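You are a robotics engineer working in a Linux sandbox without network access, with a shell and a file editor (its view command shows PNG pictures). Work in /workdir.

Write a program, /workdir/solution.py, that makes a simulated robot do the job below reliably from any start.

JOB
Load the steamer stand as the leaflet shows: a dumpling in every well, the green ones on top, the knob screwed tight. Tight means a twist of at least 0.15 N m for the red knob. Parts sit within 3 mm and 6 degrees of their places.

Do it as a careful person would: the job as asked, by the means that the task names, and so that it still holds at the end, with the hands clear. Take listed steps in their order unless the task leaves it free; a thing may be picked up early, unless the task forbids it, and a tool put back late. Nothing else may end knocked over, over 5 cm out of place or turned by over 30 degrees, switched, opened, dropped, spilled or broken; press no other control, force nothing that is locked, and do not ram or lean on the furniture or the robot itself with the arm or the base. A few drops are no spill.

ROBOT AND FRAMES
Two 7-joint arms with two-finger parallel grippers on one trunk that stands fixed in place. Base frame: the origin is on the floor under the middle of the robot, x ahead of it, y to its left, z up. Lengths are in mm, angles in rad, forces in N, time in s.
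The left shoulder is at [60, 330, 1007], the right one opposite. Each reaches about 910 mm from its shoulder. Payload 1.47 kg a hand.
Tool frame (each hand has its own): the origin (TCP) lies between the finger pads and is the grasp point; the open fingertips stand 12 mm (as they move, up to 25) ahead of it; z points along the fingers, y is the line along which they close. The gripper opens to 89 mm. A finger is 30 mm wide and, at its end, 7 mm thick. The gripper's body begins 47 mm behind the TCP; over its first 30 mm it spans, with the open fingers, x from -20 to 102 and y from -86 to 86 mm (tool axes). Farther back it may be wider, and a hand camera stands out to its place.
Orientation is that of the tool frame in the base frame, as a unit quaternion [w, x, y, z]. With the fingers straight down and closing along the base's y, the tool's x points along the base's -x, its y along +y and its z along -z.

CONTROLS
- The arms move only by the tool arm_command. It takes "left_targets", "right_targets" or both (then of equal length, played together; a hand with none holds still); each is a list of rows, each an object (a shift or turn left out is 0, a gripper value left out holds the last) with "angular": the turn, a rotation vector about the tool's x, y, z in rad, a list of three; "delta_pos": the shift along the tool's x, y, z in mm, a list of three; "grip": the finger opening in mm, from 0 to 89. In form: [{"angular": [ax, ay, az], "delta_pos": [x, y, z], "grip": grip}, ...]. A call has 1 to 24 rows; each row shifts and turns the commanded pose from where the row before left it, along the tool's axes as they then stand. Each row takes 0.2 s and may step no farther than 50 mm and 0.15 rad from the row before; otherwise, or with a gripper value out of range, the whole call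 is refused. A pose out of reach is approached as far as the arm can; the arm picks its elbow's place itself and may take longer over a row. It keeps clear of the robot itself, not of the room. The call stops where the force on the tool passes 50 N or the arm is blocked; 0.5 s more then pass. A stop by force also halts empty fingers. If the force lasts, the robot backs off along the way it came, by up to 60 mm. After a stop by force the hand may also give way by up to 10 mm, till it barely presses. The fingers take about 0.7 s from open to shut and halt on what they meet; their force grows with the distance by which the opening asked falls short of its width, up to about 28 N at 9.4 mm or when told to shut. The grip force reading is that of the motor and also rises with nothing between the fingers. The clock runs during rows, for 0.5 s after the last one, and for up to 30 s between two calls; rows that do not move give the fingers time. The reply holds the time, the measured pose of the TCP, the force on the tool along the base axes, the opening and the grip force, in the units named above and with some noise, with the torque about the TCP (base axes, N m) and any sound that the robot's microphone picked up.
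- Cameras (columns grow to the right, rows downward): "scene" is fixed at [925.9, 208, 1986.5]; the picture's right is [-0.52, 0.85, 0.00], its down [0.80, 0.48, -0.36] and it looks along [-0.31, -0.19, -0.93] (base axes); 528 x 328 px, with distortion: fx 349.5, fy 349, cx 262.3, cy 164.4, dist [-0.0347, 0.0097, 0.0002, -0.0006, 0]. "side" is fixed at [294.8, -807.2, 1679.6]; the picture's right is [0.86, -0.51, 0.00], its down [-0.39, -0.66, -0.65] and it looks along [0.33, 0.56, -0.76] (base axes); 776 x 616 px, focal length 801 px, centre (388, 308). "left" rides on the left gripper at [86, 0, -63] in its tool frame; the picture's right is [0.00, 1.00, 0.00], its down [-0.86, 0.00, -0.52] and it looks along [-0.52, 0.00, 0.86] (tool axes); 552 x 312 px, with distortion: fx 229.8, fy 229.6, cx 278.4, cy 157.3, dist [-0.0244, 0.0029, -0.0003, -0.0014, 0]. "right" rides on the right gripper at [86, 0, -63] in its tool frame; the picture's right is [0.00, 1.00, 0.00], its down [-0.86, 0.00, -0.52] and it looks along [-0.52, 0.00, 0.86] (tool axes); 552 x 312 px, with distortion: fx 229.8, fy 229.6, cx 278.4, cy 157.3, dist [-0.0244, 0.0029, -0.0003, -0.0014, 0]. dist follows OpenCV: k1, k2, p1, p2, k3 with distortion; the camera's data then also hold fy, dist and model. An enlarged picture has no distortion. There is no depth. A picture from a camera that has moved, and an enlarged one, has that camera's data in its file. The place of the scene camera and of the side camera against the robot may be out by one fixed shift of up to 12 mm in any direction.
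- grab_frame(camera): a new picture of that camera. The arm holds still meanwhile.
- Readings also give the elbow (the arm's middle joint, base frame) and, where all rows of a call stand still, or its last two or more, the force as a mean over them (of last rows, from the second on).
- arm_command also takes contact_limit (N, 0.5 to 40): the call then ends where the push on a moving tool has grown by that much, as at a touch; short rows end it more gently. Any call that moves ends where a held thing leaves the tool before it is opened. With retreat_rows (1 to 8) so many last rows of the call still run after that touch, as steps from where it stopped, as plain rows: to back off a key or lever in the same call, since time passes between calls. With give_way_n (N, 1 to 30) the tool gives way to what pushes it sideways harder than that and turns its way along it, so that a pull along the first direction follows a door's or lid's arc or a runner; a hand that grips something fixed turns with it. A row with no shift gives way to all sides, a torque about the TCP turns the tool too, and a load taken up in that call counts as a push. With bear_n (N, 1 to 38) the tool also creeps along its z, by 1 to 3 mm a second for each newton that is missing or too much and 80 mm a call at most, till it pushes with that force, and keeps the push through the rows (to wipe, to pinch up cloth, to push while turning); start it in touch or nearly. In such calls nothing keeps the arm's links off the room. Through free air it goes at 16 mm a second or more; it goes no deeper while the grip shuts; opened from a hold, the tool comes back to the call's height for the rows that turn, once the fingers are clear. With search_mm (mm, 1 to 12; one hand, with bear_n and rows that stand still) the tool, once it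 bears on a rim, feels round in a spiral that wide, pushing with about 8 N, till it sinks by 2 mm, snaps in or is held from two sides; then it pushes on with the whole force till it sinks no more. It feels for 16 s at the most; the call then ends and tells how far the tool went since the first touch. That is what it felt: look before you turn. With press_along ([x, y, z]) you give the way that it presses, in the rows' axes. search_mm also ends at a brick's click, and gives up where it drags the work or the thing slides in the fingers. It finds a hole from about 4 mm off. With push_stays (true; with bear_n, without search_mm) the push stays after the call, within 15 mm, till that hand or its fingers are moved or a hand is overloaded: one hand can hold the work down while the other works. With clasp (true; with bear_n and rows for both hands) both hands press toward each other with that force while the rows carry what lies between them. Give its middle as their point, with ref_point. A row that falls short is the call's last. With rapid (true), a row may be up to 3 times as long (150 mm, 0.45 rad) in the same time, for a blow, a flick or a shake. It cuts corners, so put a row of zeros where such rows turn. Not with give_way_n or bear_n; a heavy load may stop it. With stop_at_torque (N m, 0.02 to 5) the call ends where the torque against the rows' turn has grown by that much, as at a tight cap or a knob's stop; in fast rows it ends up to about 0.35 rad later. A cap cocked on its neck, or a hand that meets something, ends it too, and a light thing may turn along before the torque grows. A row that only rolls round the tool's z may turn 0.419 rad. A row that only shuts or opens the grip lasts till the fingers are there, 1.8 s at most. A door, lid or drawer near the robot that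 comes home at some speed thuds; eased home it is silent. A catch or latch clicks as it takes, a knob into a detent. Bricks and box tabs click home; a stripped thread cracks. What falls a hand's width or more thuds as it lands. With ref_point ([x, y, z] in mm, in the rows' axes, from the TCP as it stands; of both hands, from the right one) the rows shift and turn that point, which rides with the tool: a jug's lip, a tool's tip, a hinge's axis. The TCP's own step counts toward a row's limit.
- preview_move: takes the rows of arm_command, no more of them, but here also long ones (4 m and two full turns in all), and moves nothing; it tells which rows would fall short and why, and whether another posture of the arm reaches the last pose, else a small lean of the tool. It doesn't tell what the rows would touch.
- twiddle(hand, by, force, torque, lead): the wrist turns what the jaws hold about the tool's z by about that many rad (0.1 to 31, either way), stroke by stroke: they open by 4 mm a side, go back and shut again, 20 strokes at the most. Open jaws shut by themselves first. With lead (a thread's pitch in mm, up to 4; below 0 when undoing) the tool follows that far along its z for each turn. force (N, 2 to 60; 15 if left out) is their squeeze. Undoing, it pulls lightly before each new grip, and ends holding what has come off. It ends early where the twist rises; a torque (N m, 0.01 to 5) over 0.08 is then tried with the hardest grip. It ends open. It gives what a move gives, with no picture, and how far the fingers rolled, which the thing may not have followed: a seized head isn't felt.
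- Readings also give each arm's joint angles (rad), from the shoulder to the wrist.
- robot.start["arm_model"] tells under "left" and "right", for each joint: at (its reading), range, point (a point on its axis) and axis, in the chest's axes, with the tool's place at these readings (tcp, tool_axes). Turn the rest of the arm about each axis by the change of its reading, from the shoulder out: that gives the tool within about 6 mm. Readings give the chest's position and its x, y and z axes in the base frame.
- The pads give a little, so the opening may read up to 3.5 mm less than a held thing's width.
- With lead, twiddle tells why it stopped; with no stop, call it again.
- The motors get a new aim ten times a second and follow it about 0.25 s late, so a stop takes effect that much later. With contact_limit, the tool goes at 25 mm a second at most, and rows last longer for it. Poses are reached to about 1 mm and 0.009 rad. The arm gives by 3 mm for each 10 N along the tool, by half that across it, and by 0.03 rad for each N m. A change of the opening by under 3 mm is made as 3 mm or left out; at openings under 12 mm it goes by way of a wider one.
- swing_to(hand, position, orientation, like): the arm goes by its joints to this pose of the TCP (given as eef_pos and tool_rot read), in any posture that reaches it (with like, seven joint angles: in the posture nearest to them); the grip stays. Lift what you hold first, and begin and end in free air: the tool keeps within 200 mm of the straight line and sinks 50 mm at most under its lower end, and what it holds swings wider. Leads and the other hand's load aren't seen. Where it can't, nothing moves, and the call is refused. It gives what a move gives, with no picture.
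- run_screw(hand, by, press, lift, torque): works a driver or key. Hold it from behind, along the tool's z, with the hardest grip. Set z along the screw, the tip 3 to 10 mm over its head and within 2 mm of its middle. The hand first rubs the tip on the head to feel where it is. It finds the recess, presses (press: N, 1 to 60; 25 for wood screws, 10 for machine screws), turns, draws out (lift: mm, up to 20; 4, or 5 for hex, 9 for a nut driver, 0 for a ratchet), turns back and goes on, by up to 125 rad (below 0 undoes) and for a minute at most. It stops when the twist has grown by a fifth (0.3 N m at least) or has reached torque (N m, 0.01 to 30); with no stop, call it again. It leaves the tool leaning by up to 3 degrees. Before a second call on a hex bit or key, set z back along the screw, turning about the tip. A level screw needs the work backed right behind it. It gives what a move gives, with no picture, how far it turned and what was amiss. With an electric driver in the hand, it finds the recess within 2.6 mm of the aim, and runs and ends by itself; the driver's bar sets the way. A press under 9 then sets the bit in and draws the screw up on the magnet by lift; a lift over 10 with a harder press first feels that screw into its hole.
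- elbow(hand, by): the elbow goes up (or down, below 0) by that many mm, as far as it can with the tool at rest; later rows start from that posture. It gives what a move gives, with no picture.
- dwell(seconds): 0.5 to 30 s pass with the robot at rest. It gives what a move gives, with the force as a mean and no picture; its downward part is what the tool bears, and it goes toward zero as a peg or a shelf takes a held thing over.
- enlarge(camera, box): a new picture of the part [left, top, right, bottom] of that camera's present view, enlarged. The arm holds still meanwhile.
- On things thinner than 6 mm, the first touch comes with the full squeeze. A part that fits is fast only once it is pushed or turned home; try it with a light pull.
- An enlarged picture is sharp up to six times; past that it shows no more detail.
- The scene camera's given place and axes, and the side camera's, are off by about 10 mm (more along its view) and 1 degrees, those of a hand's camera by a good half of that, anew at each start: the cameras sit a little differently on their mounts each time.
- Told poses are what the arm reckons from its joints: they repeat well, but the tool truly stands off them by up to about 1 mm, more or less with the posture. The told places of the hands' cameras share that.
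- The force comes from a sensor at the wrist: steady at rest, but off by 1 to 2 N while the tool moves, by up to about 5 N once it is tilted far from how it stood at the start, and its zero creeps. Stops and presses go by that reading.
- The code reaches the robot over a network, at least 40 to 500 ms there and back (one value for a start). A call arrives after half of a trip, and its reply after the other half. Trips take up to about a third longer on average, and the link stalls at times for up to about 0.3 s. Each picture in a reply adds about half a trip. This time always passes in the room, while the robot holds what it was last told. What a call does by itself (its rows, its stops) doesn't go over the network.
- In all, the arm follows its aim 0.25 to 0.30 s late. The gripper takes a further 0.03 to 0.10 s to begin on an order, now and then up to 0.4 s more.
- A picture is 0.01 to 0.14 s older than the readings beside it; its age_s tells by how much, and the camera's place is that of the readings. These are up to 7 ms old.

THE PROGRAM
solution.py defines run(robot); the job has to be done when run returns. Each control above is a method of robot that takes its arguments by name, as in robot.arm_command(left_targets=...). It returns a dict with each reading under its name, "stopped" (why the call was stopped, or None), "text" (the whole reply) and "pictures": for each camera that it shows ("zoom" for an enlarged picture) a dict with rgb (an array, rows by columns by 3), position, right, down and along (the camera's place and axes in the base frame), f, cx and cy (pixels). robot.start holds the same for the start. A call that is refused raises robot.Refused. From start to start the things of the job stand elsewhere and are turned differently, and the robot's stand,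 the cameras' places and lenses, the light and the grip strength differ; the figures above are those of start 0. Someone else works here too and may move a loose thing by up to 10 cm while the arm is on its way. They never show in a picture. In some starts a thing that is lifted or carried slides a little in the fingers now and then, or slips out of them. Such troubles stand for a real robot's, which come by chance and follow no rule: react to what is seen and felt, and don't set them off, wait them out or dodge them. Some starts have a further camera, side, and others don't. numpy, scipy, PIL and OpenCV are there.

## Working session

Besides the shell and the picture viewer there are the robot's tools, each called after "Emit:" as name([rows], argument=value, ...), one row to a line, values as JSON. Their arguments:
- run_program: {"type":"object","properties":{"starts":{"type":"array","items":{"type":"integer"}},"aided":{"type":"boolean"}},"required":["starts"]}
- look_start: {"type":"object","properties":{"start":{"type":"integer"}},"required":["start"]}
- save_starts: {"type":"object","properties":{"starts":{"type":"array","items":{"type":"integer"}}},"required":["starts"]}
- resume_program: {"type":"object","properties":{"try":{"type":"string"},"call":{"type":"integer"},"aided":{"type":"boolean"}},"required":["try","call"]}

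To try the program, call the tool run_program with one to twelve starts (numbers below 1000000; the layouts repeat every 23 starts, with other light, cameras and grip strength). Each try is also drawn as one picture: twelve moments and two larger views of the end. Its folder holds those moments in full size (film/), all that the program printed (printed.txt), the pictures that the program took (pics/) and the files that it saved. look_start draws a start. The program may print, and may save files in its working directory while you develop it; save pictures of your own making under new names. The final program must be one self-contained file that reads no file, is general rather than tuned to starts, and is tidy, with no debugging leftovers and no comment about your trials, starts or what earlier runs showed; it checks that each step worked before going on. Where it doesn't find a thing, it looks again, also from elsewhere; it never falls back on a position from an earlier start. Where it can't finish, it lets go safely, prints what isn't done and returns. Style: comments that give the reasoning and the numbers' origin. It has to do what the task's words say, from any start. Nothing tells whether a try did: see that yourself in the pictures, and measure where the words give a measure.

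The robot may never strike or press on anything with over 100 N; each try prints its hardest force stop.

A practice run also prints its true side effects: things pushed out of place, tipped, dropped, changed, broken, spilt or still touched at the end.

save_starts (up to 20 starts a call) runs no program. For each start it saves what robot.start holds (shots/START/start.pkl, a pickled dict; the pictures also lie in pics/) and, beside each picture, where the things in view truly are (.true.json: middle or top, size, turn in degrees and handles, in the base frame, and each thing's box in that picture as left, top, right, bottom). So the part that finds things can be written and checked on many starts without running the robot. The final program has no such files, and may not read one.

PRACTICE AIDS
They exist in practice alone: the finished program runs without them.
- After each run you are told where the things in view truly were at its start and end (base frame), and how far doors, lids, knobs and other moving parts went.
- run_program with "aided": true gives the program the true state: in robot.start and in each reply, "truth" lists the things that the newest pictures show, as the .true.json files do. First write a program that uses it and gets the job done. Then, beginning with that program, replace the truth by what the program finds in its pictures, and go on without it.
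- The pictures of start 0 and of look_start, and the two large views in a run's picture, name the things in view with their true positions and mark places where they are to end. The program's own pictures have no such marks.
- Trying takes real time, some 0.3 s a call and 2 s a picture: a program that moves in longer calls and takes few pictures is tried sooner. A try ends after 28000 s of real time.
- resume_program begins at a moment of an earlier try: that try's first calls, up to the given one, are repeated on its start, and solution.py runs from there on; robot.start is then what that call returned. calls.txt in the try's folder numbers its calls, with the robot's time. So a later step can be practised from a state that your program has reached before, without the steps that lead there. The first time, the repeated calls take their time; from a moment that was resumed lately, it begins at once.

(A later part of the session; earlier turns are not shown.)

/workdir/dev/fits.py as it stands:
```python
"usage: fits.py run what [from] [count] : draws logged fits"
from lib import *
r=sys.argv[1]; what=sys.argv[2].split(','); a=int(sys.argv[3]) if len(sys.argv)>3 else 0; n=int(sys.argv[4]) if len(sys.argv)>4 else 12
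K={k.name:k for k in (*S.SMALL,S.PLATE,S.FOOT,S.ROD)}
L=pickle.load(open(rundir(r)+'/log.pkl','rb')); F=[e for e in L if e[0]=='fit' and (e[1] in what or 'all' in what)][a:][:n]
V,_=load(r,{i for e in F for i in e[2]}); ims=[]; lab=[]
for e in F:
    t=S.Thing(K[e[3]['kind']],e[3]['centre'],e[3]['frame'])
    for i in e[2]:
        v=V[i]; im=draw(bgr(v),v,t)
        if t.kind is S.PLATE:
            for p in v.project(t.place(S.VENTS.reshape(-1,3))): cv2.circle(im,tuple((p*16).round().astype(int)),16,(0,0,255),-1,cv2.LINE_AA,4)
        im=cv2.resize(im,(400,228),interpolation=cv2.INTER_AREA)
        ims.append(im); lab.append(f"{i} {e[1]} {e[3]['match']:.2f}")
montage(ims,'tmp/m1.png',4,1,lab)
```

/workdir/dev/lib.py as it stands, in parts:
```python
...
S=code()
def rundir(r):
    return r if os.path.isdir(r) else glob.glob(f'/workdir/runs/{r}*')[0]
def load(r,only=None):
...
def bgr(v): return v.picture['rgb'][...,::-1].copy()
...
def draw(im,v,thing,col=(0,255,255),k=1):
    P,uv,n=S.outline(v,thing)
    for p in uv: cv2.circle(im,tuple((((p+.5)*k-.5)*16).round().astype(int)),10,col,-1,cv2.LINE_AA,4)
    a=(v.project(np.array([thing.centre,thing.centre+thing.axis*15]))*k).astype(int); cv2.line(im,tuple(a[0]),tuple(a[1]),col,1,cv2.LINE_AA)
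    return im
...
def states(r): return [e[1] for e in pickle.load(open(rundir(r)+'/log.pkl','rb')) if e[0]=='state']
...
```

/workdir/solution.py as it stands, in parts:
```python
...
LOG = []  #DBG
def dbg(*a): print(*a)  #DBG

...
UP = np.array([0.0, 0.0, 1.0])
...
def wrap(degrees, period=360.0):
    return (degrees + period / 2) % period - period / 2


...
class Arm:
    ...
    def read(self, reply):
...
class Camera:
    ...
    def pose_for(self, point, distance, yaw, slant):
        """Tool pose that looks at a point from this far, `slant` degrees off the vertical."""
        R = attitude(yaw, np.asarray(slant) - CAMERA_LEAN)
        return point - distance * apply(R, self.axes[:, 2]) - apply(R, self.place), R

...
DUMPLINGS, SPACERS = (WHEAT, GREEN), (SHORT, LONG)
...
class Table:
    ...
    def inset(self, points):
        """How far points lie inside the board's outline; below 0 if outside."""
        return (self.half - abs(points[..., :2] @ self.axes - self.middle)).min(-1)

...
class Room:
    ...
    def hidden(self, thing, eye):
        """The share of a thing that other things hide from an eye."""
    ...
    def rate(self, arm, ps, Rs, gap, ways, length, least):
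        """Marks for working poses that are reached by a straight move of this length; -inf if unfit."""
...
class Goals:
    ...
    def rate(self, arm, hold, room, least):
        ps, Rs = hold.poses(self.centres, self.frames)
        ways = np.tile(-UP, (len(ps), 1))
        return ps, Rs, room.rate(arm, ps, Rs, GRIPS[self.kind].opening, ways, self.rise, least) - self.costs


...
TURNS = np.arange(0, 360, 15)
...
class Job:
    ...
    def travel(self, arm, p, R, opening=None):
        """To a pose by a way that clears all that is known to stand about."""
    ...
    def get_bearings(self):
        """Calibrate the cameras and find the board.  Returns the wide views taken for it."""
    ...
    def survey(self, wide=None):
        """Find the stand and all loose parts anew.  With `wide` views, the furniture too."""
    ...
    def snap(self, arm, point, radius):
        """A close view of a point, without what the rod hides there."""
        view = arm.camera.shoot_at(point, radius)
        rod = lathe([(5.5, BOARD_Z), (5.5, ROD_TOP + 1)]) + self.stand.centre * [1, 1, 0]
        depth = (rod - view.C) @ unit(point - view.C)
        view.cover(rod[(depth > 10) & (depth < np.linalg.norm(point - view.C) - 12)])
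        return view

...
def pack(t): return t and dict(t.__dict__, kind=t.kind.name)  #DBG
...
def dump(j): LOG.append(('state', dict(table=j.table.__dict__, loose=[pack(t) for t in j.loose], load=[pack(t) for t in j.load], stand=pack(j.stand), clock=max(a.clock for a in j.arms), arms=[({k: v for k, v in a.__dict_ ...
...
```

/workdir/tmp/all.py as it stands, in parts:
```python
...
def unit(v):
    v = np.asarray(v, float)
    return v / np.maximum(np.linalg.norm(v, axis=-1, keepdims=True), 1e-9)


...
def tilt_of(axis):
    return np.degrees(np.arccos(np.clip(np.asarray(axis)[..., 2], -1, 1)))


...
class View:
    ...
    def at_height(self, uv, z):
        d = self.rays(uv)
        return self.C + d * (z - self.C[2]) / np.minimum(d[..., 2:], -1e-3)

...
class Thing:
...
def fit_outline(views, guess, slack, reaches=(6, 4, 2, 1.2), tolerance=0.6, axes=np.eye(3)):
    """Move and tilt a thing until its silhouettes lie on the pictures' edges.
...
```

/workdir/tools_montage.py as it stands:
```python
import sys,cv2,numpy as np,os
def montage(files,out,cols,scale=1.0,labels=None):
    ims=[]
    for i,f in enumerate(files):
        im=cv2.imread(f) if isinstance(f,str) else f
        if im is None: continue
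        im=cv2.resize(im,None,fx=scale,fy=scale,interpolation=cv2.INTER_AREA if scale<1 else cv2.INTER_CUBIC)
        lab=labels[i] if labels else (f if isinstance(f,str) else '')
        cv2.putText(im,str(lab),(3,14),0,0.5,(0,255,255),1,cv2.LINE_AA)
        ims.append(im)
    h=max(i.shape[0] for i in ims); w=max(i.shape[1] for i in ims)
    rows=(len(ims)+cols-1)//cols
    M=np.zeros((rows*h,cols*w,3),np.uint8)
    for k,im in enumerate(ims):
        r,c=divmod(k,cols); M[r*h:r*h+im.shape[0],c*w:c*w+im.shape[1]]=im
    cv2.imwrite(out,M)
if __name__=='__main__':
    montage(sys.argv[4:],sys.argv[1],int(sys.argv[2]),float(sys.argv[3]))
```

```bash
cd /workdir && grep -v "^  hover\|^  grip\|^  lowered\|^  rim\|^  down\|^  well" runs/020_start6/printed.txt | cut -c1-230 | head -120
```

```text
calib left [ 12.56  -2.95 -15.28] [ 0.28 -0.04  0.16] 147 155 [ 83.27   0.03 -57.96]
calib right [-0.2  -0.96  6.19] [ 0.26 -0.06  0.2 ] 134 136 [ 86.01   0.06 -63.38]
survey [628.59  39.65 775.  ] [('wheat dumpling', [0.99, 0.97, 0.94, 0.94, 0.93, 0.92, 0.92, 0.91]), ('green dumpling', [0.94, 0.9, 0.88, 0.87]), ('short spacer', [0.98, 0.82]), ('long spacer', [0.95, 0.92]), ('knob', [0.98]), ('p
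1 short spacer left [515. 123. 780.] tilt 0 pitch 40 [ 5.  0. 25.] final mark -2.1 clock 78.2 plan 4.6
  rod [ 0.05 -0.17  0.  ] 0.73 [627.77  40.56 923.  ]
  held [ 2.35 -0.02 23.47] moved [-0.92 -0.02 -0.63] turn [-0.11  1.11  0.09] 0.94 18.5 <[  4.38  15.24 155.64] 0 -90.0>
  enter [0. 0.] True [  0.11  -0.28 -10.9 ] [ 0.9 -4.   1.3]
  seated [-0.31  0.15 -0.77] 0.9 tilt 0.0 yaw 45.0 <[ -0.54  -0.29 -61.77] 0 -90.0>
2 plate left [650. 204. 777.] tilt 0 pitch 0 [  0.  -72.   24.6] final mark -0.1 clock 178.5 plan 0.1
   !! left stopped in row 13 (left hand): the force on the tool changed by as much as was asked; the commanded pose now l [] [595.2 159.1 798. ] [-0.6  0.3  1.3]
  rod [ 0.2  -0.34  0.  ] 0.74 [628.62  41.57 923.  ]
  held [ -0.26 -69.32  28.78] moved [-0.31  2.62  6.61] turn [-5.6  -0.07  0.  ] 24 5.9 <[0.8  0.1  0.32] 7 -90.0>
   !! left stopped in row 10 (left hand): the force on the tool changed by as much as was asked; the commanded pose now l [] [556.8  40.9 962.9] [-0.5 -0.4 -1.5]
   !! left stopped in row 6 (left hand): the force on the tool changed by as much as was asked; the commanded pose now li [] [556.6  40.9 962.7] [-0.3 -0.2 -1. ]
  enter [0. 0.] False [ 0.17 -0.2  -4.37] [-0.3 -0.2 -1. ]
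   !! left stopped in row 10 (left hand): the force on the tool changed by as much as was asked; the commanded pose now l [] [558.   40.9 964. ] [-1.6  0.5 -0.4]
   !! left stopped in row 6 (left hand): the force on the tool changed by as much as was asked; the commanded pose now li [] [557.8  41.  963.8] [-1.9 -0.3 -0.5]
  enter [1.8 0. ] False [ 1.37 -0.1  -3.27] [-1.9 -0.3 -0.5]
   !! left stopped in row 11 (left hand): the force on the tool changed by as much as was asked; the commanded pose now l [] [557.1  42.1 963.5] [-1.2 -0.3 -0.3]
   !! left stopped in row 7 (left hand): the force on the tool changed by as much as was asked; the commanded pose now li [] [556.7  42.7 961.4] [-0.7 -0.6 -1.3]
  held [  0.1  -69.6   28.26] moved [ 0.35 -0.28 -0.52] turn [ 0.32 -0.79  0.09] 24 5.9 <[0.29 0.33 0.28] 1 -90.0>
  enter [0.  1.8] True [  0.57   1.6  -10.37] [-1.6 -1.5 -1.4]
   !! left stopped in row 4 (left hand): the force on the tool changed by as much as was asked; the commanded pose now li [] [556.9  42.4 951.2] [-1.1 -1.2  0.2]
  seated [-0.15  0.75  0.31] 18 tilt 0.2 yaw 44.8 <[0.47 0.32 0.81] 0 -90.0>
3 wheat dumpling left [524. -54. 784.] tilt 0 pitch -10 [-5.   0.  24.5] final mark -1.5 clock 258.3 plan 6.9
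  held [-5.52 -0.16 20.79] moved [-1.15 -0.16  1.14] turn [ 1.12 -0.03  0.2 ] 0.74 34.3 <[ 0.6   1.02 -1.04] 1 119.0>
  placed [-0.81 -0.66 -0.02] 0.83 <[ 0.07 -0.13  0.49] 0 118.0>
4 wheat dumpling left [ 616. -133.  783.] tilt 0 pitch -10 [-5.   0.  24.5] final mark -2.1 clock 293.5 plan 8.0
  held [-3.88 -0.11 19.84] moved [ 0.09 -0.11  0.43] turn [ 0.55 -0.69  0.09] 0.62 34.1 <[-0.32  0.6  -1.11] 0 -178.0>
  placed [-0.5   0.22  0.  ] 0.95 <[0.75 0.75 0.6 ] 1 -178.0>
5 wheat dumpling right [ 681. -152.  783.] tilt 0 pitch -10 [-5.   0.  24.5] final mark -2.0 clock 115.7 plan 6.5
  held [-6.04 -0.1  21.13] moved [-0.31 -0.1  -0.71] turn [ 0.27 -0.18  0.05] 0.59 34.1 <[-0.07 -1.54  0.33] 2 90.0>
  placed [ 0.24  0.15 -0.01] 0.95 <[-0.27 -0.58  0.53] 0 90.0>
6 wheat dumpling right [ 528. -201.  784.] tilt 0 pitch -10 [-5.   0.  24.5] final mark -2.2 clock 376.1 plan 7.4
  held [-5.3  -0.07 19.78] moved [-0.38 -0.07 -0.05] turn [ 0.75 -0.04  0.13] 0.62 34.3 <[0.24 0.05 0.31] 0 149.0>
  placed [ 0.55  0.22 -0.  ] 0.92 <[ 0.33 -0.74  0.55] 0 148.0>
7 long spacer right [579. -79. 788.] tilt 0 pitch -28 [ 0.  0. 25.] final mark -1.4 clock 411.1 plan 4.6
   !! right stopped in row 8 (right hand): the held thing left the tool; the commanded pose is now the measured one [] [568.  -83.8 884.7] [-0.3  0.6  0. ]
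Step 7: stopped in row 8 (right hand): the held thing left the tool; the commanded pose is now the measured one.
survey [628.94  42.33 775.  ] [('wheat dumpling', [0.92, 0.94, 0.93, 0.94]), ('green dumpling', [0.9, 0.88, 0.94, 0.87]), ('short spacer', [0.82]), ('long spacer', [0.94, 0.92]), ('knob', [0.98]), ('plate', [66.0, 78.0])]
7 long spacer right [ 544. -136.  788.] tilt 0 pitch -28 [ 0.  0. 25.] final mark -1.3 clock 510.7 plan 1.7
   !! right stopped in row 7 (right hand): the held thing left the tool; the commanded pose is now the measured one [] [ 531.6 -138.6  884.6] [0.1 0.3 0.2]
Step 7: stopped in row 7 (right hand): the held thing left the tool; the commanded pose is now the measured one.
survey [628.98  42.42 775.  ] [('wheat dumpling', [0.94, 0.93, 0.94, 0.92]), ('green dumpling', [0.94, 0.9, 0.88, 0.87]), ('short spacer', [0.82]), ('long spacer', [0.94, 0.63]), ('knob', [0.98]), ('plate', [66.0, 78.0])]
  inspect long spacer [578.62 -78.33 788.08] tilt 0 0 match 0.98 0.84 <[ 0.62 -0.33  0.08] 0 88.0>
7 long spacer right [579. -78. 788.] tilt 0 pitch -28 [ 0.  0. 25.] final mark -1.3 clock 636.4 plan 25.5
  rod [-0.44 -1.19  0.  ] 0.8 [629.13  41.38 923.  ]
  held [-0.41 -0.24 27.95] moved [ 0.76 -0.24 -1.11] turn [-0.75  0.51 -0.4 ] 0.99 19.1 <[ 0.59 -1.    1.32] 1 89.0>
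  enter [0. 0.] True [ -0.44  -0.16 -11.16] [-0.4  0.2 -0.5]
  seated [0.17 0.48 1.1 ] 0.85 tilt 0.1 yaw 44.8 <[ 0.3  -0.14  0.6 ] 0 93.0>
8 plate left [566. 353. 778.] tilt 0 pitch 0 [ 0.  72.  24.6] final mark -0.1 clock 576.2 plan 0.0
  rod [ 0.39 -0.56 -0.  ] 0.73 [628.9   42.27 923.  ]
  held [ 0.16 68.51 29.39] moved [-1.98 -2.33  7.01] turn [ 6.23  0.01 -0.02] 24 5.9 <[-0.12  0.88  0.38] 6 -92.0>
  held [-0.11 68.45 29.13] moved [-0.27 -0.06 -0.27] turn [-0.33  0.03  0.  ] 24 5.9 <[ 0.33  0.37 -0.11] 1 -90.0>
  enter [0. 0.] True [ -0.32  -0.93 -10.04] [-0.9  1.4 -0.6]
   !! left stopped in row 4 (left hand): the force on the tool changed by as much as was asked; the commanded pose now li [] [626.3 113.3 950.4] [-0.1  0.7  0. ]
   !! left stopped in row 5 (left hand): the force on the tool changed by as much as was asked; the commanded pose now li [] [626.5 112.5 944.3] [-0.2  0.4 -2.4]
  seated [-1.2  -0.44  0.45] 21 tilt 0.1 yaw 44.6 <[-0.3   0.83  0.45] 0 -90.0>
9 wheat dumpling right [ 659. -226.  783.] tilt 0 pitch 0 [-5.   0.  24.5] final mark -1.4 clock 692.6 plan 3.3
  held [-5.86 -0.06 17.95] moved [-0.17 -0.06 -0.85] turn [ 0.92 -0.89 -0.  ] 0.76 34.3 <[-0.28 -0.9   0.45] 0 72.0>
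  placed [ 1.01  0.61 -0.01] 0.86 <[0.88 0.54 2.3 ] 0 71.0>
10 wheat dumpling right [ 588. -286.  784.] tilt 0 pitch 0 [-5.   0.  24.5] final mark -1.8 clock 782.9 plan 4.5
  held [-5.4  -0.02 18.33] moved [-0.67 -0.02  0.03] turn [-0.37  0.6   0.  ] 0.67 34.1 <[ 0.83 -0.54  0.8 ] 0 -55.0>
  placed [ 1.09  0.1  -0.01] 0.97 <[0.12 0.13 1.51] 0 -55.0>
     poses 0.72 [(np.float64(0.73), 24, -179, np.float64(766.3)), (np.float64(0.71), 14, -78, np.float64(767.8)), (np.float64(0.72), 19, 1, np.float64(767.2)), (np.float64(0.73), 17, 10, np.float64(767.5))]
  inspect wheat dumpling [ 724.79 -223.36  783.51] tilt 0 0 match 0.72 1.0 <[ 0.79 -1.36  0.51] 0 55.0>
11 wheat dumpling right [ 725. -223.  784.] tilt 0 pitch 20 [ 5.   0.  24.5] final mark -3.4 clock 833.9 plan 21.2
  held [ 4.13 -0.07 19.43] moved [-0.53 -0.07 -0.58] turn [ 0.58 -1.2  -0.21] 0.75 34.1 <[ 1.28 -1.81  0.93] 0 55.0>
  placed [ 0.18 -0.16 -0.  ] 0.74 <[ 1.24 -1.32  0.01] 0 55.0>
     poses 0.71 [(np.float64(0.77), 77, 139, np.float64(761.5)), (np.float64(0.8), 169, -130, np.float64(764.5)), (np.float64(0.8), 168, -126, np.float64(764.2)), (np.float64(0.8), 168, -131, np.float64(764.4))]
  inspect wheat dumpling [ 729.   -383.95  779.02] tilt 168 -126 match 0.8 0.99 <[-0.   -1.95 -3.98] 0 -3.0>
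12 wheat dumpling right [ 729. -384.  779.] tilt 168 pitch 120 [-7.   0.  19.5] ('aside', array([525., -70., 788.]), 90) mark -7.7 clock 890.7 plan 18.3
   !! right stopped in row 7 (right hand): the held thing left the tool; the commanded pose is now the measured one [] [ 705.4 -307.4  824. ] [ 2.9 -0.1  2.1]
Step 12: stopped in row 7 (right hand): the held thing left the tool; the commanded pose is now the measured one.
survey [628.14  41.56 775.  ] [('wheat dumpling', [0.95]), ('green dumpling', [0.88, 0.9, 0.94, 0.87]), ('short spacer', [0.82]), ('long spacer', [0.63]), ('knob', [0.98]), ('plate', [78.0])]
     poses 0.43 [(np.float64(0.75), 19, 173, np.float64(762.4)), (np.float64(0.73), 174, -63, np.float64(761.1)), (np.float64(0.77), 9, -1, np.float64(764.3)), (np.float64(0.76), 171, -112, np.float64(761.0))]
  inspect wheat dumpling [ 712.11 -345.55  783.49] tilt 0 0 match 0.43 1.0 <[-2.89  2.45  0.49] 0 4.0>
Step 12: a wheat dumpling is not where it was.
   !! right None ['right hand out of reach, approached as far as the arm can: row 5 (row 5: joint 1 at its end (1 is at the shoulder); short by 6.0 mm and 0.0 rad)'] [ 581.    98.9 1015.9] [ 0.5  0.7 -0.3]
Traceback (most recent call last):
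  File "solution.py", line 1601, in work
    self.attempt(kind)
    ~~~~~~~~~~~~^^^^^^
  File "solution.py", line 1573, in attempt
    plan = self.choose(kind)
  File "solution.py", line 1353, in choose
    thing = things[i] = self.inspect(thing)
                        ~~~~~~~~~~~~^^^^^^^
  File "solution.py", line 1292, in inspect
    raise Lost(f"a {thing.kind.name} is not where it was")
<run_path>.Lost: a wheat dumpling is not where it was

During handling of the above exception, another exception occurred:

Traceback (most recent call last):
  File "solution.py", line 1632, in run
    Job(robot).work()
    ~~~~~~~~~~~~~~~^^
  File "solution.py", line 1604, in work
    self.recover(trouble)
    ~~~~~~~~~~~~^^^^^^^^^
  File "solution.py", line 1591, in recover
    self.survey()
    ~~~~~~~~~~~^^
  File "solution.py", line 1226, in survey
    views = self.scan(wide, 0.0 if self.stand is None else self.rng.uniform(-40, 40))
  File "solution.py", line 1216, in scan
    self.overhead(arm, max(middle[0] + x - 58, 440), middle[1] + arm.side * y + offset)
    ~~~~~~~~~~~~~^^^^^^^^^^^^^^^^^^^^^^^^^^^^^^^^^^^^^^^^^^^^^^^^^^^^^^^^^^^^^^^^^^^^^^
  File "solution.py", line 1183, in overhead
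    arm.fly(*arm.camera.pose_for(np.array([x, y, BOARD_Z]), 340, 180, 0))
    ~~~~~~~^^^^^^^^^^^^^^^^^^^^^^^^^^^^^^^^^^^^^^^^^^^^^^^^^^^^^^^^^^^^^^
  File "solution.py", line 249, in fly
    self.follow(self.tucked(ps, Rs), Rs, rest=2)
    ~~~~~~~~~~~^^^^^^^^^^^^^^^^^^^^^^^^^^^^^^^^^
  File "solution.py", line 230, in follow
    return self.send(rows + [{}] * rest, **options)
           ~~~~~~~~~^^^^^^^^^^^^^^^^^^^^^^^^^^^^^^^
  File "solution.py", line 211, in send
    raise Trouble(reply["stopped"] or "a pose was out of reach")
```

```bash
cd /workdir && python3 - <<'E'
import sys; sys.path.insert(0,'dev')
from lib import *
st=pickle.load(open('shots/0/start.pkl','rb'))
for h in ('left','right'):
    m=st['arm_model'][h]; print(h,{k:np.round(v,3).tolist() for k,v in m.items()})
for r in ('020_start0',):
    L=pickle.load(open(rundir(r)+'/log.pkl','rb'))
    for s in states(r):
        print(len(s['load']),[(a[0]['joints'].round(2).tolist(),a[0]['elbow'].round().tolist()) for a in s['arms']][1], s['arms'][1][0]['at'].round())
E
cat dev/kin.py
```

```text
class Kin:
    def __init__(s,m,chest=(0,0,1007)):
        s.at=np.array(m['at']); s.rng=np.array(m['range']); s.pt=np.array(m['point'],float)+chest; s.ax=np.array(m['axis'],float)
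        s.ax/=np.linalg.norm(s.ax,axis=1)[:,None]
        s.tcp=np.array(m['tcp'],float)+chest; s.R=np.array(m['tool_axes'],float).T
    def fk(s,q):
        R=np.eye(3); t=np.zeros(3); P=[];A=[]
        Rs=Rot.from_rotvec(s.ax*(q-s.at)[:,None]).as_matrix()
        for i in range(7):
            P.append(R@s.pt[i]+t); A.append(R@s.ax[i])
            t=t+R@(s.pt[i]-Rs[i]@s.pt[i]); R=R@Rs[i]
        return R@s.tcp+t,R@s.R,np.array(P),np.array(A)Traceback (most recent call last):
  File "<stdin>", line 5, in <module>
    return _wrapfunc(a, 'round', decimals=decimals, out=out)
    return _wrapit(obj, method, *args, **kwds)
    result = getattr(arr, method)(*args, **kwds)
numpy._core._exceptions._UFuncOutputCastingError: Cannot cast ufunc 'multiply' output from dtype('float64') to dtype('bool') with casting rule 'same_kind'
```

```bash
cd /workdir && python3 dev/fits.py 020_start6 inspect 0 8 && python3 - <<'E'
import sys; sys.path.insert(0,'dev')
from lib import *
st=pickle.load(open('shots/0/start.pkl','rb'))
for h in ('left','right'):
    m=st['arm_model'][h]; print(h,m)
for r in ('020_start0','020_start6'):
    for s in states(r):
        print(len(s['load']),*[(a[0]['joints'].round(2).tolist(),a[0]['elbow'].round().tolist()) for a in s['arms']])
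E
```

```text
left {'at': [0.61575, -0.21852, 0.04817, 1.9916, 0.01065, 1.36886, -2.48116], 'range': [[-3.05433, 3.05433], [-2.02458, 2.05949], [-3.05433, 3.05433], [-0.05236, 3.15905], [-3.05433, 3.05433], [-1.65806, 3.10669], [-3.05433, 3.05433]], 'point': [[60.0, 330.0, 0.0], [60.0, 330.0, 0.0], [8.2, 366.7, 286.0], [48.5, 335.0, 297.4], [325.2, 118.9, 304.4], [325.2, 118.9, 304.4], [385.1, 72.3, 207.4]], 'axis': [[0.0, 0.0, -1.0], [0.5776, 0.8163, 0.0], [0.1769, -0.1252, -0.9762], [0.6153, 0.7882, 0.0104], [-0.7734, 0.6011, 0.2012], [0.6137, 0.7896, 0.0], [0.0005, -0.0004, 1.0]], 'slides': [False, False, False, False, False, False, False], 'tcp': [385.1, 72.4, 57.6], 'tool_axes': [[-1.0, 0.0003, 0.0006], [0.0003, 1.0, 0.0004], [-0.0005, 0.0004, -1.0]]}
right {'at': [1.10514, -0.59551, -0.43127, 2.08881, -0.23702, 1.60274, -2.40663], 'range': [[-3.05433, 3.05433], [-2.02458, 2.05949], [-3.05433, 3.05433], [-0.05236, 3.15905], [-3.05433, 3.05433], [-1.65806, 3.10669], [-3.05433, 3.05433]], 'point': [[60.0, -330.0, 0.0], [60.0, -330.0, 0.0], [-13.8, -476.8, 242.6], [23.6, -451.4, 269.3], [288.2, -237.4, 355.8], [288.2, -237.4, 355.8], [344.8, -186.5, 258.9]], 'axis': [[0.0, 0.0, 1.0], [-0.8936, 0.449, 0.0], [-0.2518, -0.5012, 0.8279], [-0.6564, 0.7171, 0.2345], [0.7426, 0.669, 0.0327], [-0.6693, 0.743, -0.0002], [0.0007, 0.0004, -1.0]], 'slides': [False, False, False, False, False, False, False], 'tcp': [344.9, -186.5, 109.1], 'tool_axes': [[-1.0, 0.0016, -0.0007], [0.0016, 1.0, 0.0004], [0.0007, 0.0004, -1.0]]}
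0 ([0.15, -0.41, -0.47, 2.22, -0.19, 1.31, -1.29], [-11.0, 365.0, 1294.0]) ([0.72, -0.65, -0.88, 2.2, -0.49, 1.42, -1.01], [-26.0, -460.0, 1261.0])
1 ([0.65, 0.52, 0.19, 1.39, -0.77, 1.51, -1.1], [206.0, 205.0, 1235.0]) ([0.72, -0.65, -0.88, 2.2, -0.49, 1.42, -1.01], [-26.0, -460.0, 1261.0])
2 ([0.35, 0.12, 0.26, 1.89, -0.09, 1.04, -0.94], [135.0, 289.0, 1292.0]) ([0.72, -0.65, -0.88, 2.2, -0.49, 1.42, -1.01], [-26.0, -460.0, 1261.0])
3 ([0.1, 0.59, 0.39, 1.44, -0.05, 1.22, -1.9], [260.0, 290.0, 1224.0]) ([0.72, -0.65, -0.88, 2.2, -0.49, 1.42, -1.01], [-26.0, -460.0, 1261.0])
4 ([-0.42, -0.37, 0.0, 2.22, -0.0, 1.28, -1.46], [9.0, 307.0, 1299.0]) ([0.94, 0.82, -0.74, 1.18, 0.68, 1.42, -2.14], [232.0, -157.0, 1178.0])
5 ([-0.42, -0.37, 0.0, 2.22, -0.0, 1.28, -1.46], [9.0, 307.0, 1299.0]) ([1.53, 1.11, -1.4, 1.35, 0.94, 1.42, 1.03], [123.0, -66.0, 1128.0])
6 ([-0.42, -0.37, 0.0, 2.22, -0.0, 1.28, -1.46], [9.0, 307.0, 1299.0]) ([1.57, 0.73, -1.22, 1.76, 0.85, 1.06, -0.7], [110.0, -122.0, 1214.0])
7 ([-0.42, -0.37, 0.0, 2.22, -0.0, 1.28, -1.46], [9.0, 307.0, 1299.0]) ([1.48, 0.74, -1.02, 1.35, 0.13, 1.23, -1.74], [124.0, -117.0, 1204.0])
8 ([-0.14, 0.29, 0.58, 1.7, -0.07, 1.14, 0.46], [190.0, 319.0, 1275.0]) ([2.14, 0.42, -2.65, 2.22, 0.2, 1.3, -1.65], [40.0, -253.0, 1294.0])
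9 ([-0.52, -0.36, 0.09, 2.22, 0.03, 1.28, -1.49], [14.0, 299.0, 1300.0]) ([3.06, -1.03, -1.82, 1.13, -0.98, 1.6, -1.37], [321.0, -301.0, 1148.0])
9 ([-0.52, -0.36, 0.09, 2.22, 0.03, 1.28, -1.49], [14.0, 299.0, 1300.0]) ([3.06, -1.08, -1.6, 1.05, -1.13, 1.78, 0.23], [322.0, -299.0, 1145.0])
9 ([-0.52, -0.36, 0.09, 2.22, 0.03, 1.28, -1.49], [14.0, 299.0, 1300.0]) ([3.06, -1.08, -1.6, 1.04, -1.13, 1.78, 0.23], [322.0, -298.0, 1145.0])
9 ([-0.52, -0.36, 0.09, 2.22, 0.03, 1.28, -1.49], [14.0, 299.0, 1300.0]) ([3.06, -1.08, -1.6, 1.05, -1.13, 1.78, 0.23], [322.0, -298.0, 1145.0])
9 ([-0.52, -0.36, 0.09, 2.22, 0.03, 1.28, -1.49], [14.0, 299.0, 1300.0]) ([3.06, -1.08, -1.6, 1.04, -1.12, 1.78, 0.23], [322.0, -298.0, 1144.0])
9 ([-0.52, -0.36, 0.09, 2.22, 0.03, 1.28, -1.49], [14.0, 299.0, 1300.0]) ([3.06, -1.08, -1.6, 1.04, -1.12, 1.78, 0.23], [322.0, -298.0, 1144.0])
9 ([-0.52, -0.36, 0.09, 2.22, 0.03, 1.28, -1.49], [14.0, 299.0, 1300.0]) ([3.06, -1.08, -1.6, 1.05, -1.13, 1.77, 0.24], [322.0, -300.0, 1144.0])
9 ([-0.52, -0.36, 0.09, 2.22, 0.03, 1.28, -1.49], [14.0, 299.0, 1300.0]) ([3.06, -1.08, -1.6, 1.05, -1.13, 1.77, 0.24], [322.0, -299.0, 1144.0])
0 ([0.41, -0.49, -0.68, 2.21, -0.31, 1.33, -1.18], [-20.0, 400.0, 1285.0]) ([0.15, -0.42, -0.47, 2.22, -0.19, 1.3, -1.28], [-13.0, -365.0, 1294.0])
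1 ([0.46, 0.6, -0.36, 1.34, 0.92, 1.44, 1.23], [252.0, 256.0, 1222.0]) ([0.15, -0.42, -0.47, 2.22, -0.19, 1.3, -1.28], [-13.0, -365.0, 1294.0])
2 ([0.6, 0.26, -0.06, 1.69, -0.05, 1.09, -1.01], [167.0, 261.0, 1276.0]) ([0.15, -0.42, -0.47, 2.22, -0.19, 1.3, -1.28], [-13.0, -365.0, 1294.0])
3 ([0.33, 0.77, 0.04, 1.08, 0.14, 1.37, -2.03], [289.0, 250.0, 1180.0]) ([0.15, -0.42, -0.47, 2.22, -0.19, 1.3, -1.28], [-13.0, -365.0, 1294.0])
4 ([0.67, 0.38, -0.27, 1.77, 0.21, 0.86, -0.48], [190.0, 245.0, 1261.0]) ([0.15, -0.42, -0.47, 2.22, -0.19, 1.3, -1.28], [-13.0, -365.0, 1294.0])
5 ([0.34, -0.46, -0.62, 2.21, -0.27, 1.33, -1.21], [-16.0, 389.0, 1289.0]) ([0.62, 0.49, -0.09, 1.58, 0.1, 0.9, -0.29], [213.0, -226.0, 1240.0])
6 ([0.34, -0.46, -0.62, 2.21, -0.27, 1.33, -1.21], [-16.0, 389.0, 1289.0]) ([0.42, 1.01, 0.13, 0.66, 0.06, 1.52, -1.87], [309.0, -211.0, 1118.0])
6 ([0.44, -0.49, -0.7, 2.2, -0.31, 1.35, -1.17], [-19.0, 404.0, 1284.0]) ([0.66, -0.61, -0.84, 2.2, -0.45, 1.4, -1.05], [-26.0, -446.0, 1267.0])
6 ([0.5, -0.52, -0.74, 2.2, -0.35, 1.36, -1.14], [-21.0, 415.0, 1281.0]) ([0.78, -0.7, -0.91, 2.19, -0.53, 1.45, -0.97], [-26.0, -474.0, 1253.0])
7 ([0.5, -0.52, -0.74, 2.2, -0.35, 1.36, -1.14], [-21.0, 415.0, 1281.0]) ([0.96, 0.36, -0.43, 1.7, 0.23, 0.63, -0.08], [164.0, -221.0, 1264.0])
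8 ([0.58, 0.45, -0.33, 1.42, 0.26, 1.28, 0.24], [214.0, 250.0, 1248.0]) ([0.55, -0.55, -0.77, 2.21, -0.38, 1.36, -1.11], [-24.0, -424.0, 1277.0])
9 ([0.34, -0.46, -0.62, 2.2, -0.27, 1.34, -1.21], [-17.0, 390.0, 1288.0]) ([0.93, 0.71, -0.6, 1.17, 0.38, 1.37, -0.41], [217.0, -168.0, 1201.0])
10 ([0.34, -0.46, -0.62, 2.2, -0.27, 1.34, -1.21], [-17.0, 390.0, 1288.0]) ([0.65, 0.94, -0.35, 0.7, 0.27, 1.54, -1.92], [282.0, -182.0, 1140.0])
11 ([0.34, -0.46, -0.62, 2.2, -0.27, 1.34, -1.21], [-17.0, 390.0, 1288.0]) ([1.03, 0.79, -0.49, 1.04, -0.0, 1.33, -1.68], [205.0, -136.0, 1180.0])
11 ([0.44, -0.5, -0.69, 2.2, -0.32, 1.35, -1.17], [-20.0, 405.0, 1284.0]) ([1.2, -1.14, -0.97, 2.13, -0.88, 1.78, -0.65], [9.0, -582.0, 1157.0])
```

View /workdir/tmp/m1.png

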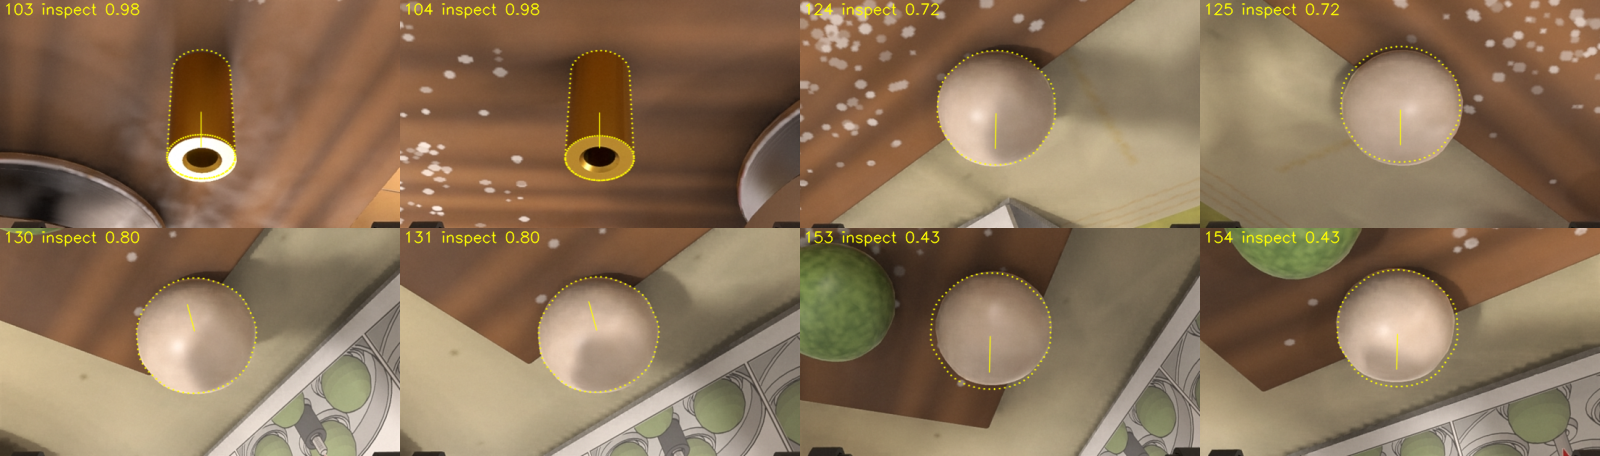

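```bash
cd /workdir && cat > dev/h2.py <<'E'
from lib import *
L=pickle.load(open('runs/020_start6/log.pkl','rb'))
V,_=load('020_start6',{124,125,130,131,153,154}); ims=[]
n=-1; TT={}
for e in L:
    if e[0]=='truth': T=e[1]
    if e[0]=='pic': n+=1; TT[n]=T
for v in V:
    if v is None: continue
    c=v.at_height(v.size/2,783); t=min(TT[v.n],key=lambda t:np.linalg.norm(c-t['centre'])); print(v.n,t,v.C,np.linalg.norm(v.C-c),S.tilt_of(S.unit(v.C-c)),v.meta['at']-v.meta['aim'],v.meta['joints'])
    g=S.Thing(S.WHEAT,np.array(t['centre'],float),np.eye(3)); f=S.fit_outline([v],g,(30,30,30,.1)); print('   ',f.centre-g.centre,f.match, (f.centre-g.centre)@v.A)
    ims.append(draw(cv2.resize(bgr(v),None,fx=2,fy=2,interpolation=cv2.INTER_CUBIC),v,g,k=2)[:,250:-250])
montage(ims,'tmp/m1.png',3,.85)
E
python3 dev/h2.py
```

```text
124 {'name': 'wheat dumpling', 'centre': [724.0, -222.0, 783.0], 'size': [38.0, 38.0, 29.0], 'yaw': 55.0, 'tilt': 0, 'foot_top_z': [769.0, 798.0]} [ 642.39 -137.47  904.04] 170.37349708935128 44.73151795678794 [ 0.85 -0.79  0.3 ] [ 0.62  0.73 -0.51  1.43  0.15  0.93 -2.2 ]
    [ 1.59 -2.32 -0.08] 0.7869069267477191 [-0.5   1.9   2.01]
125 {'name': 'wheat dumpling', 'centre': [724.0, -222.0, 783.0], 'size': [38.0, 38.0, 29.0], 'yaw': 55.0, 'tilt': 0, 'foot_top_z': [769.0, 798.0]} [ 640.57 -307.5   903.93] 171.39016934238586 45.12106134123315 [ 0.51 -0.79 -0.1 ] [ 0.84  0.92 -1.08  1.5   1.07  1.15  1.9 ]
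    [ 0.81 -0.63  1.62] 0.6925579214705648 [-1.03  1.24 -1.05]
130 {'name': 'wheat dumpling', 'centre': [729.0, -382.0, 783.0], 'size': [38.0, 38.0, 29.0], 'yaw': -3.0, 'tilt': 0, 'foot_top_z': [769.0, 798.0]} [ 671.41 -278.64  903.84] 170.90104058598214 45.00361656328557 [ 0.31 -0.01  0.6 ] [ 0.43  0.74 -0.58  1.44  0.21  0.93 -2.2 ]
    [ 0.32 -1.63  1.  ] 0.7235066189842022 [-0.53  1.83  0.41]
131 {'name': 'wheat dumpling', 'centre': [729.0, -382.0, 783.0], 'size': [38.0, 38.0, 29.0], 'yaw': -3.0, 'tilt': 0, 'foot_top_z': [769.0, 798.0]} [ 646.41 -297.69  903.44] 170.47242717952201 45.04778139990331 [0.84 0.21 0.1 ] [ 0.41  0.68 -0.54  1.54  0.21  0.83 -2.48]
    [ 0.35 -1.73  1.03] 0.674200385909588 [-0.98  1.76  0.32]
153 {'name': 'wheat dumpling', 'centre': [715.0, -348.0, 783.0], 'size': [38.0, 38.0, 29.0], 'yaw': 4.0, 'tilt': 0, 'foot_top_z': [769.0, 798.0]} [ 685.59 -230.16  903.13] 170.69045174736414 45.26710387503109 [ 0.32  0.33 -0.4 ] [ 2.52 -1.16 -1.8   1.3  -1.33  1.55 -1.22]
    [-1.73  0.75 -2.83] 0.7910865615823691 [-1.47 -2.83  1.19]
154 {'name': 'wheat dumpling', 'centre': [715.0, -348.0, 783.0], 'size': [38.0, 38.0, 29.0], 'yaw': 4.0, 'tilt': 0, 'foot_top_z': [769.0, 798.0]} [ 611.75 -285.77  904.13] 171.17254695278174 44.955769480258326 [-0.14  0.27  0.7 ] [ 2.26 -1.18 -1.69  1.59 -1.4   1.36 -1.92]
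    [-1.41  0.8  -3.04] 0.7580336653263766 [-0.01 -3.29  1.01]
```

View /workdir/tmp/m1.png

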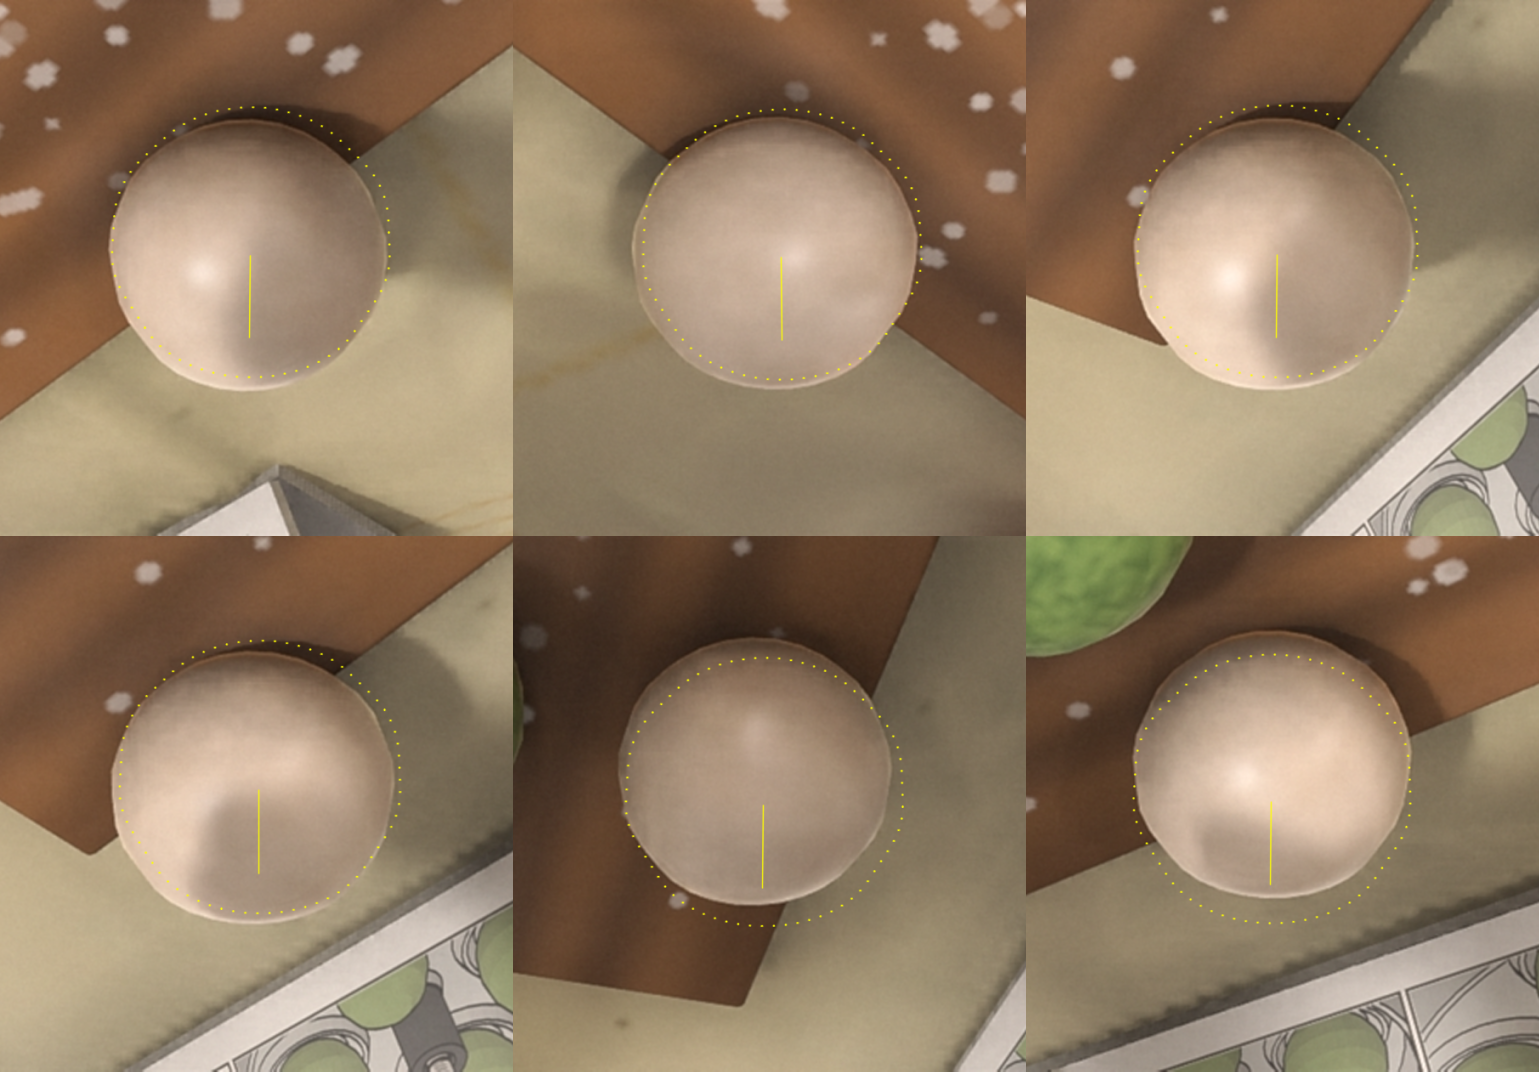

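```bash
cd /workdir && cat > dev/build.py <<'E'
import glob,sys,re
src=''.join(open(f).read() for f in sorted(glob.glob('/workdir/src/*.py')))
if 'final' in sys.argv:
    src=''.join(l for l in src.splitlines(True) if not l.rstrip().endswith('#DBG'))
for a in sys.argv[1:]:
    if a.endswith('.py'): src+=open(a).read()
open('/workdir/solution.py','w').write(src.rstrip()+'\n'); compile(src,'s','exec'); print(len(src.splitlines()),'lines')
E
cat > dev/t1.py <<'E'
def work(self):
    self.survey(self.get_bearings()); dump(self)
    R_=self.robot
    def show(a,w,r=None): dbg(w,a.joints.round(2),a.elbow.round(),(a.at-a.p).round(1),a.clock, r and r['text'].split('\n')[0][:200])
    a=self.arms[1]
    show(a,'parked')
    r=a.read(R_.elbow(hand='right',by=150)); show(a,'elbow',r)
    q=Rotation.from_matrix(a.R).as_quat()[[3,0,1,2]]
    r=a.read(R_.swing_to(hand='right',position=a.p.tolist(),orientation=q.tolist(),like=[-.42,-.37,0,2.22,0,1.28,-1.46])); show(a,'swing',r)
    T=[e[1] for e in LOG if e[0]=='truth']
    odd=[t for t in self.loose if t.kind in DUMPLINGS and self.table.inset(t.centre)<19]
    odd+=[t for t in self.loose if t.kind in DUMPLINGS and t not in odd][:1]
    for t in odd:
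        room=self.room(t); chosen=[]
        for k in range(3):
            opts=[]
            for slant,d in (72,170),(62,170),(45,170):
                ps,Rs=a.camera.pose_for(t.centre,d,TURNS,slant)
                marks=room.rate(a,ps,Rs,60,np.tile(-UP,(len(ps),1)),12,5)
                for p,R,yaw,m in zip(ps,Rs,TURNS,marks):
                    if m>-np.inf: opts.append((m-(72-slant)/8-8*room.hidden(t,p+R@a.camera.place)+min([abs(wrap(yaw-y)) for y in chosen]+[75])/15,p,R,yaw,slant))
            m,p,R,yaw,slant=max(opts,key=lambda o:o[0]); chosen.append(yaw)
            try: self.travel(a,p,R,60)
            except Trouble as e: dbg('T',e); continue
            j0=a.joints[2]; c0=a.clock
            if abs(j0)>.3: a.read(R_.elbow(hand='right',by=150))
            v=self.snap(a,t.centre,30); LOG.append(('fit','look',[v.n],pack(t)))
            dbg(t.centre.round(),yaw,slant,round(m,1),'j3',j0,'->',a.joints[1:3],(a.at-a.p).round(1),round(a.clock-c0,1))
Job.work=work
E
python3 dev/build.py dev/t1.py
```

```text
1664 lines
```

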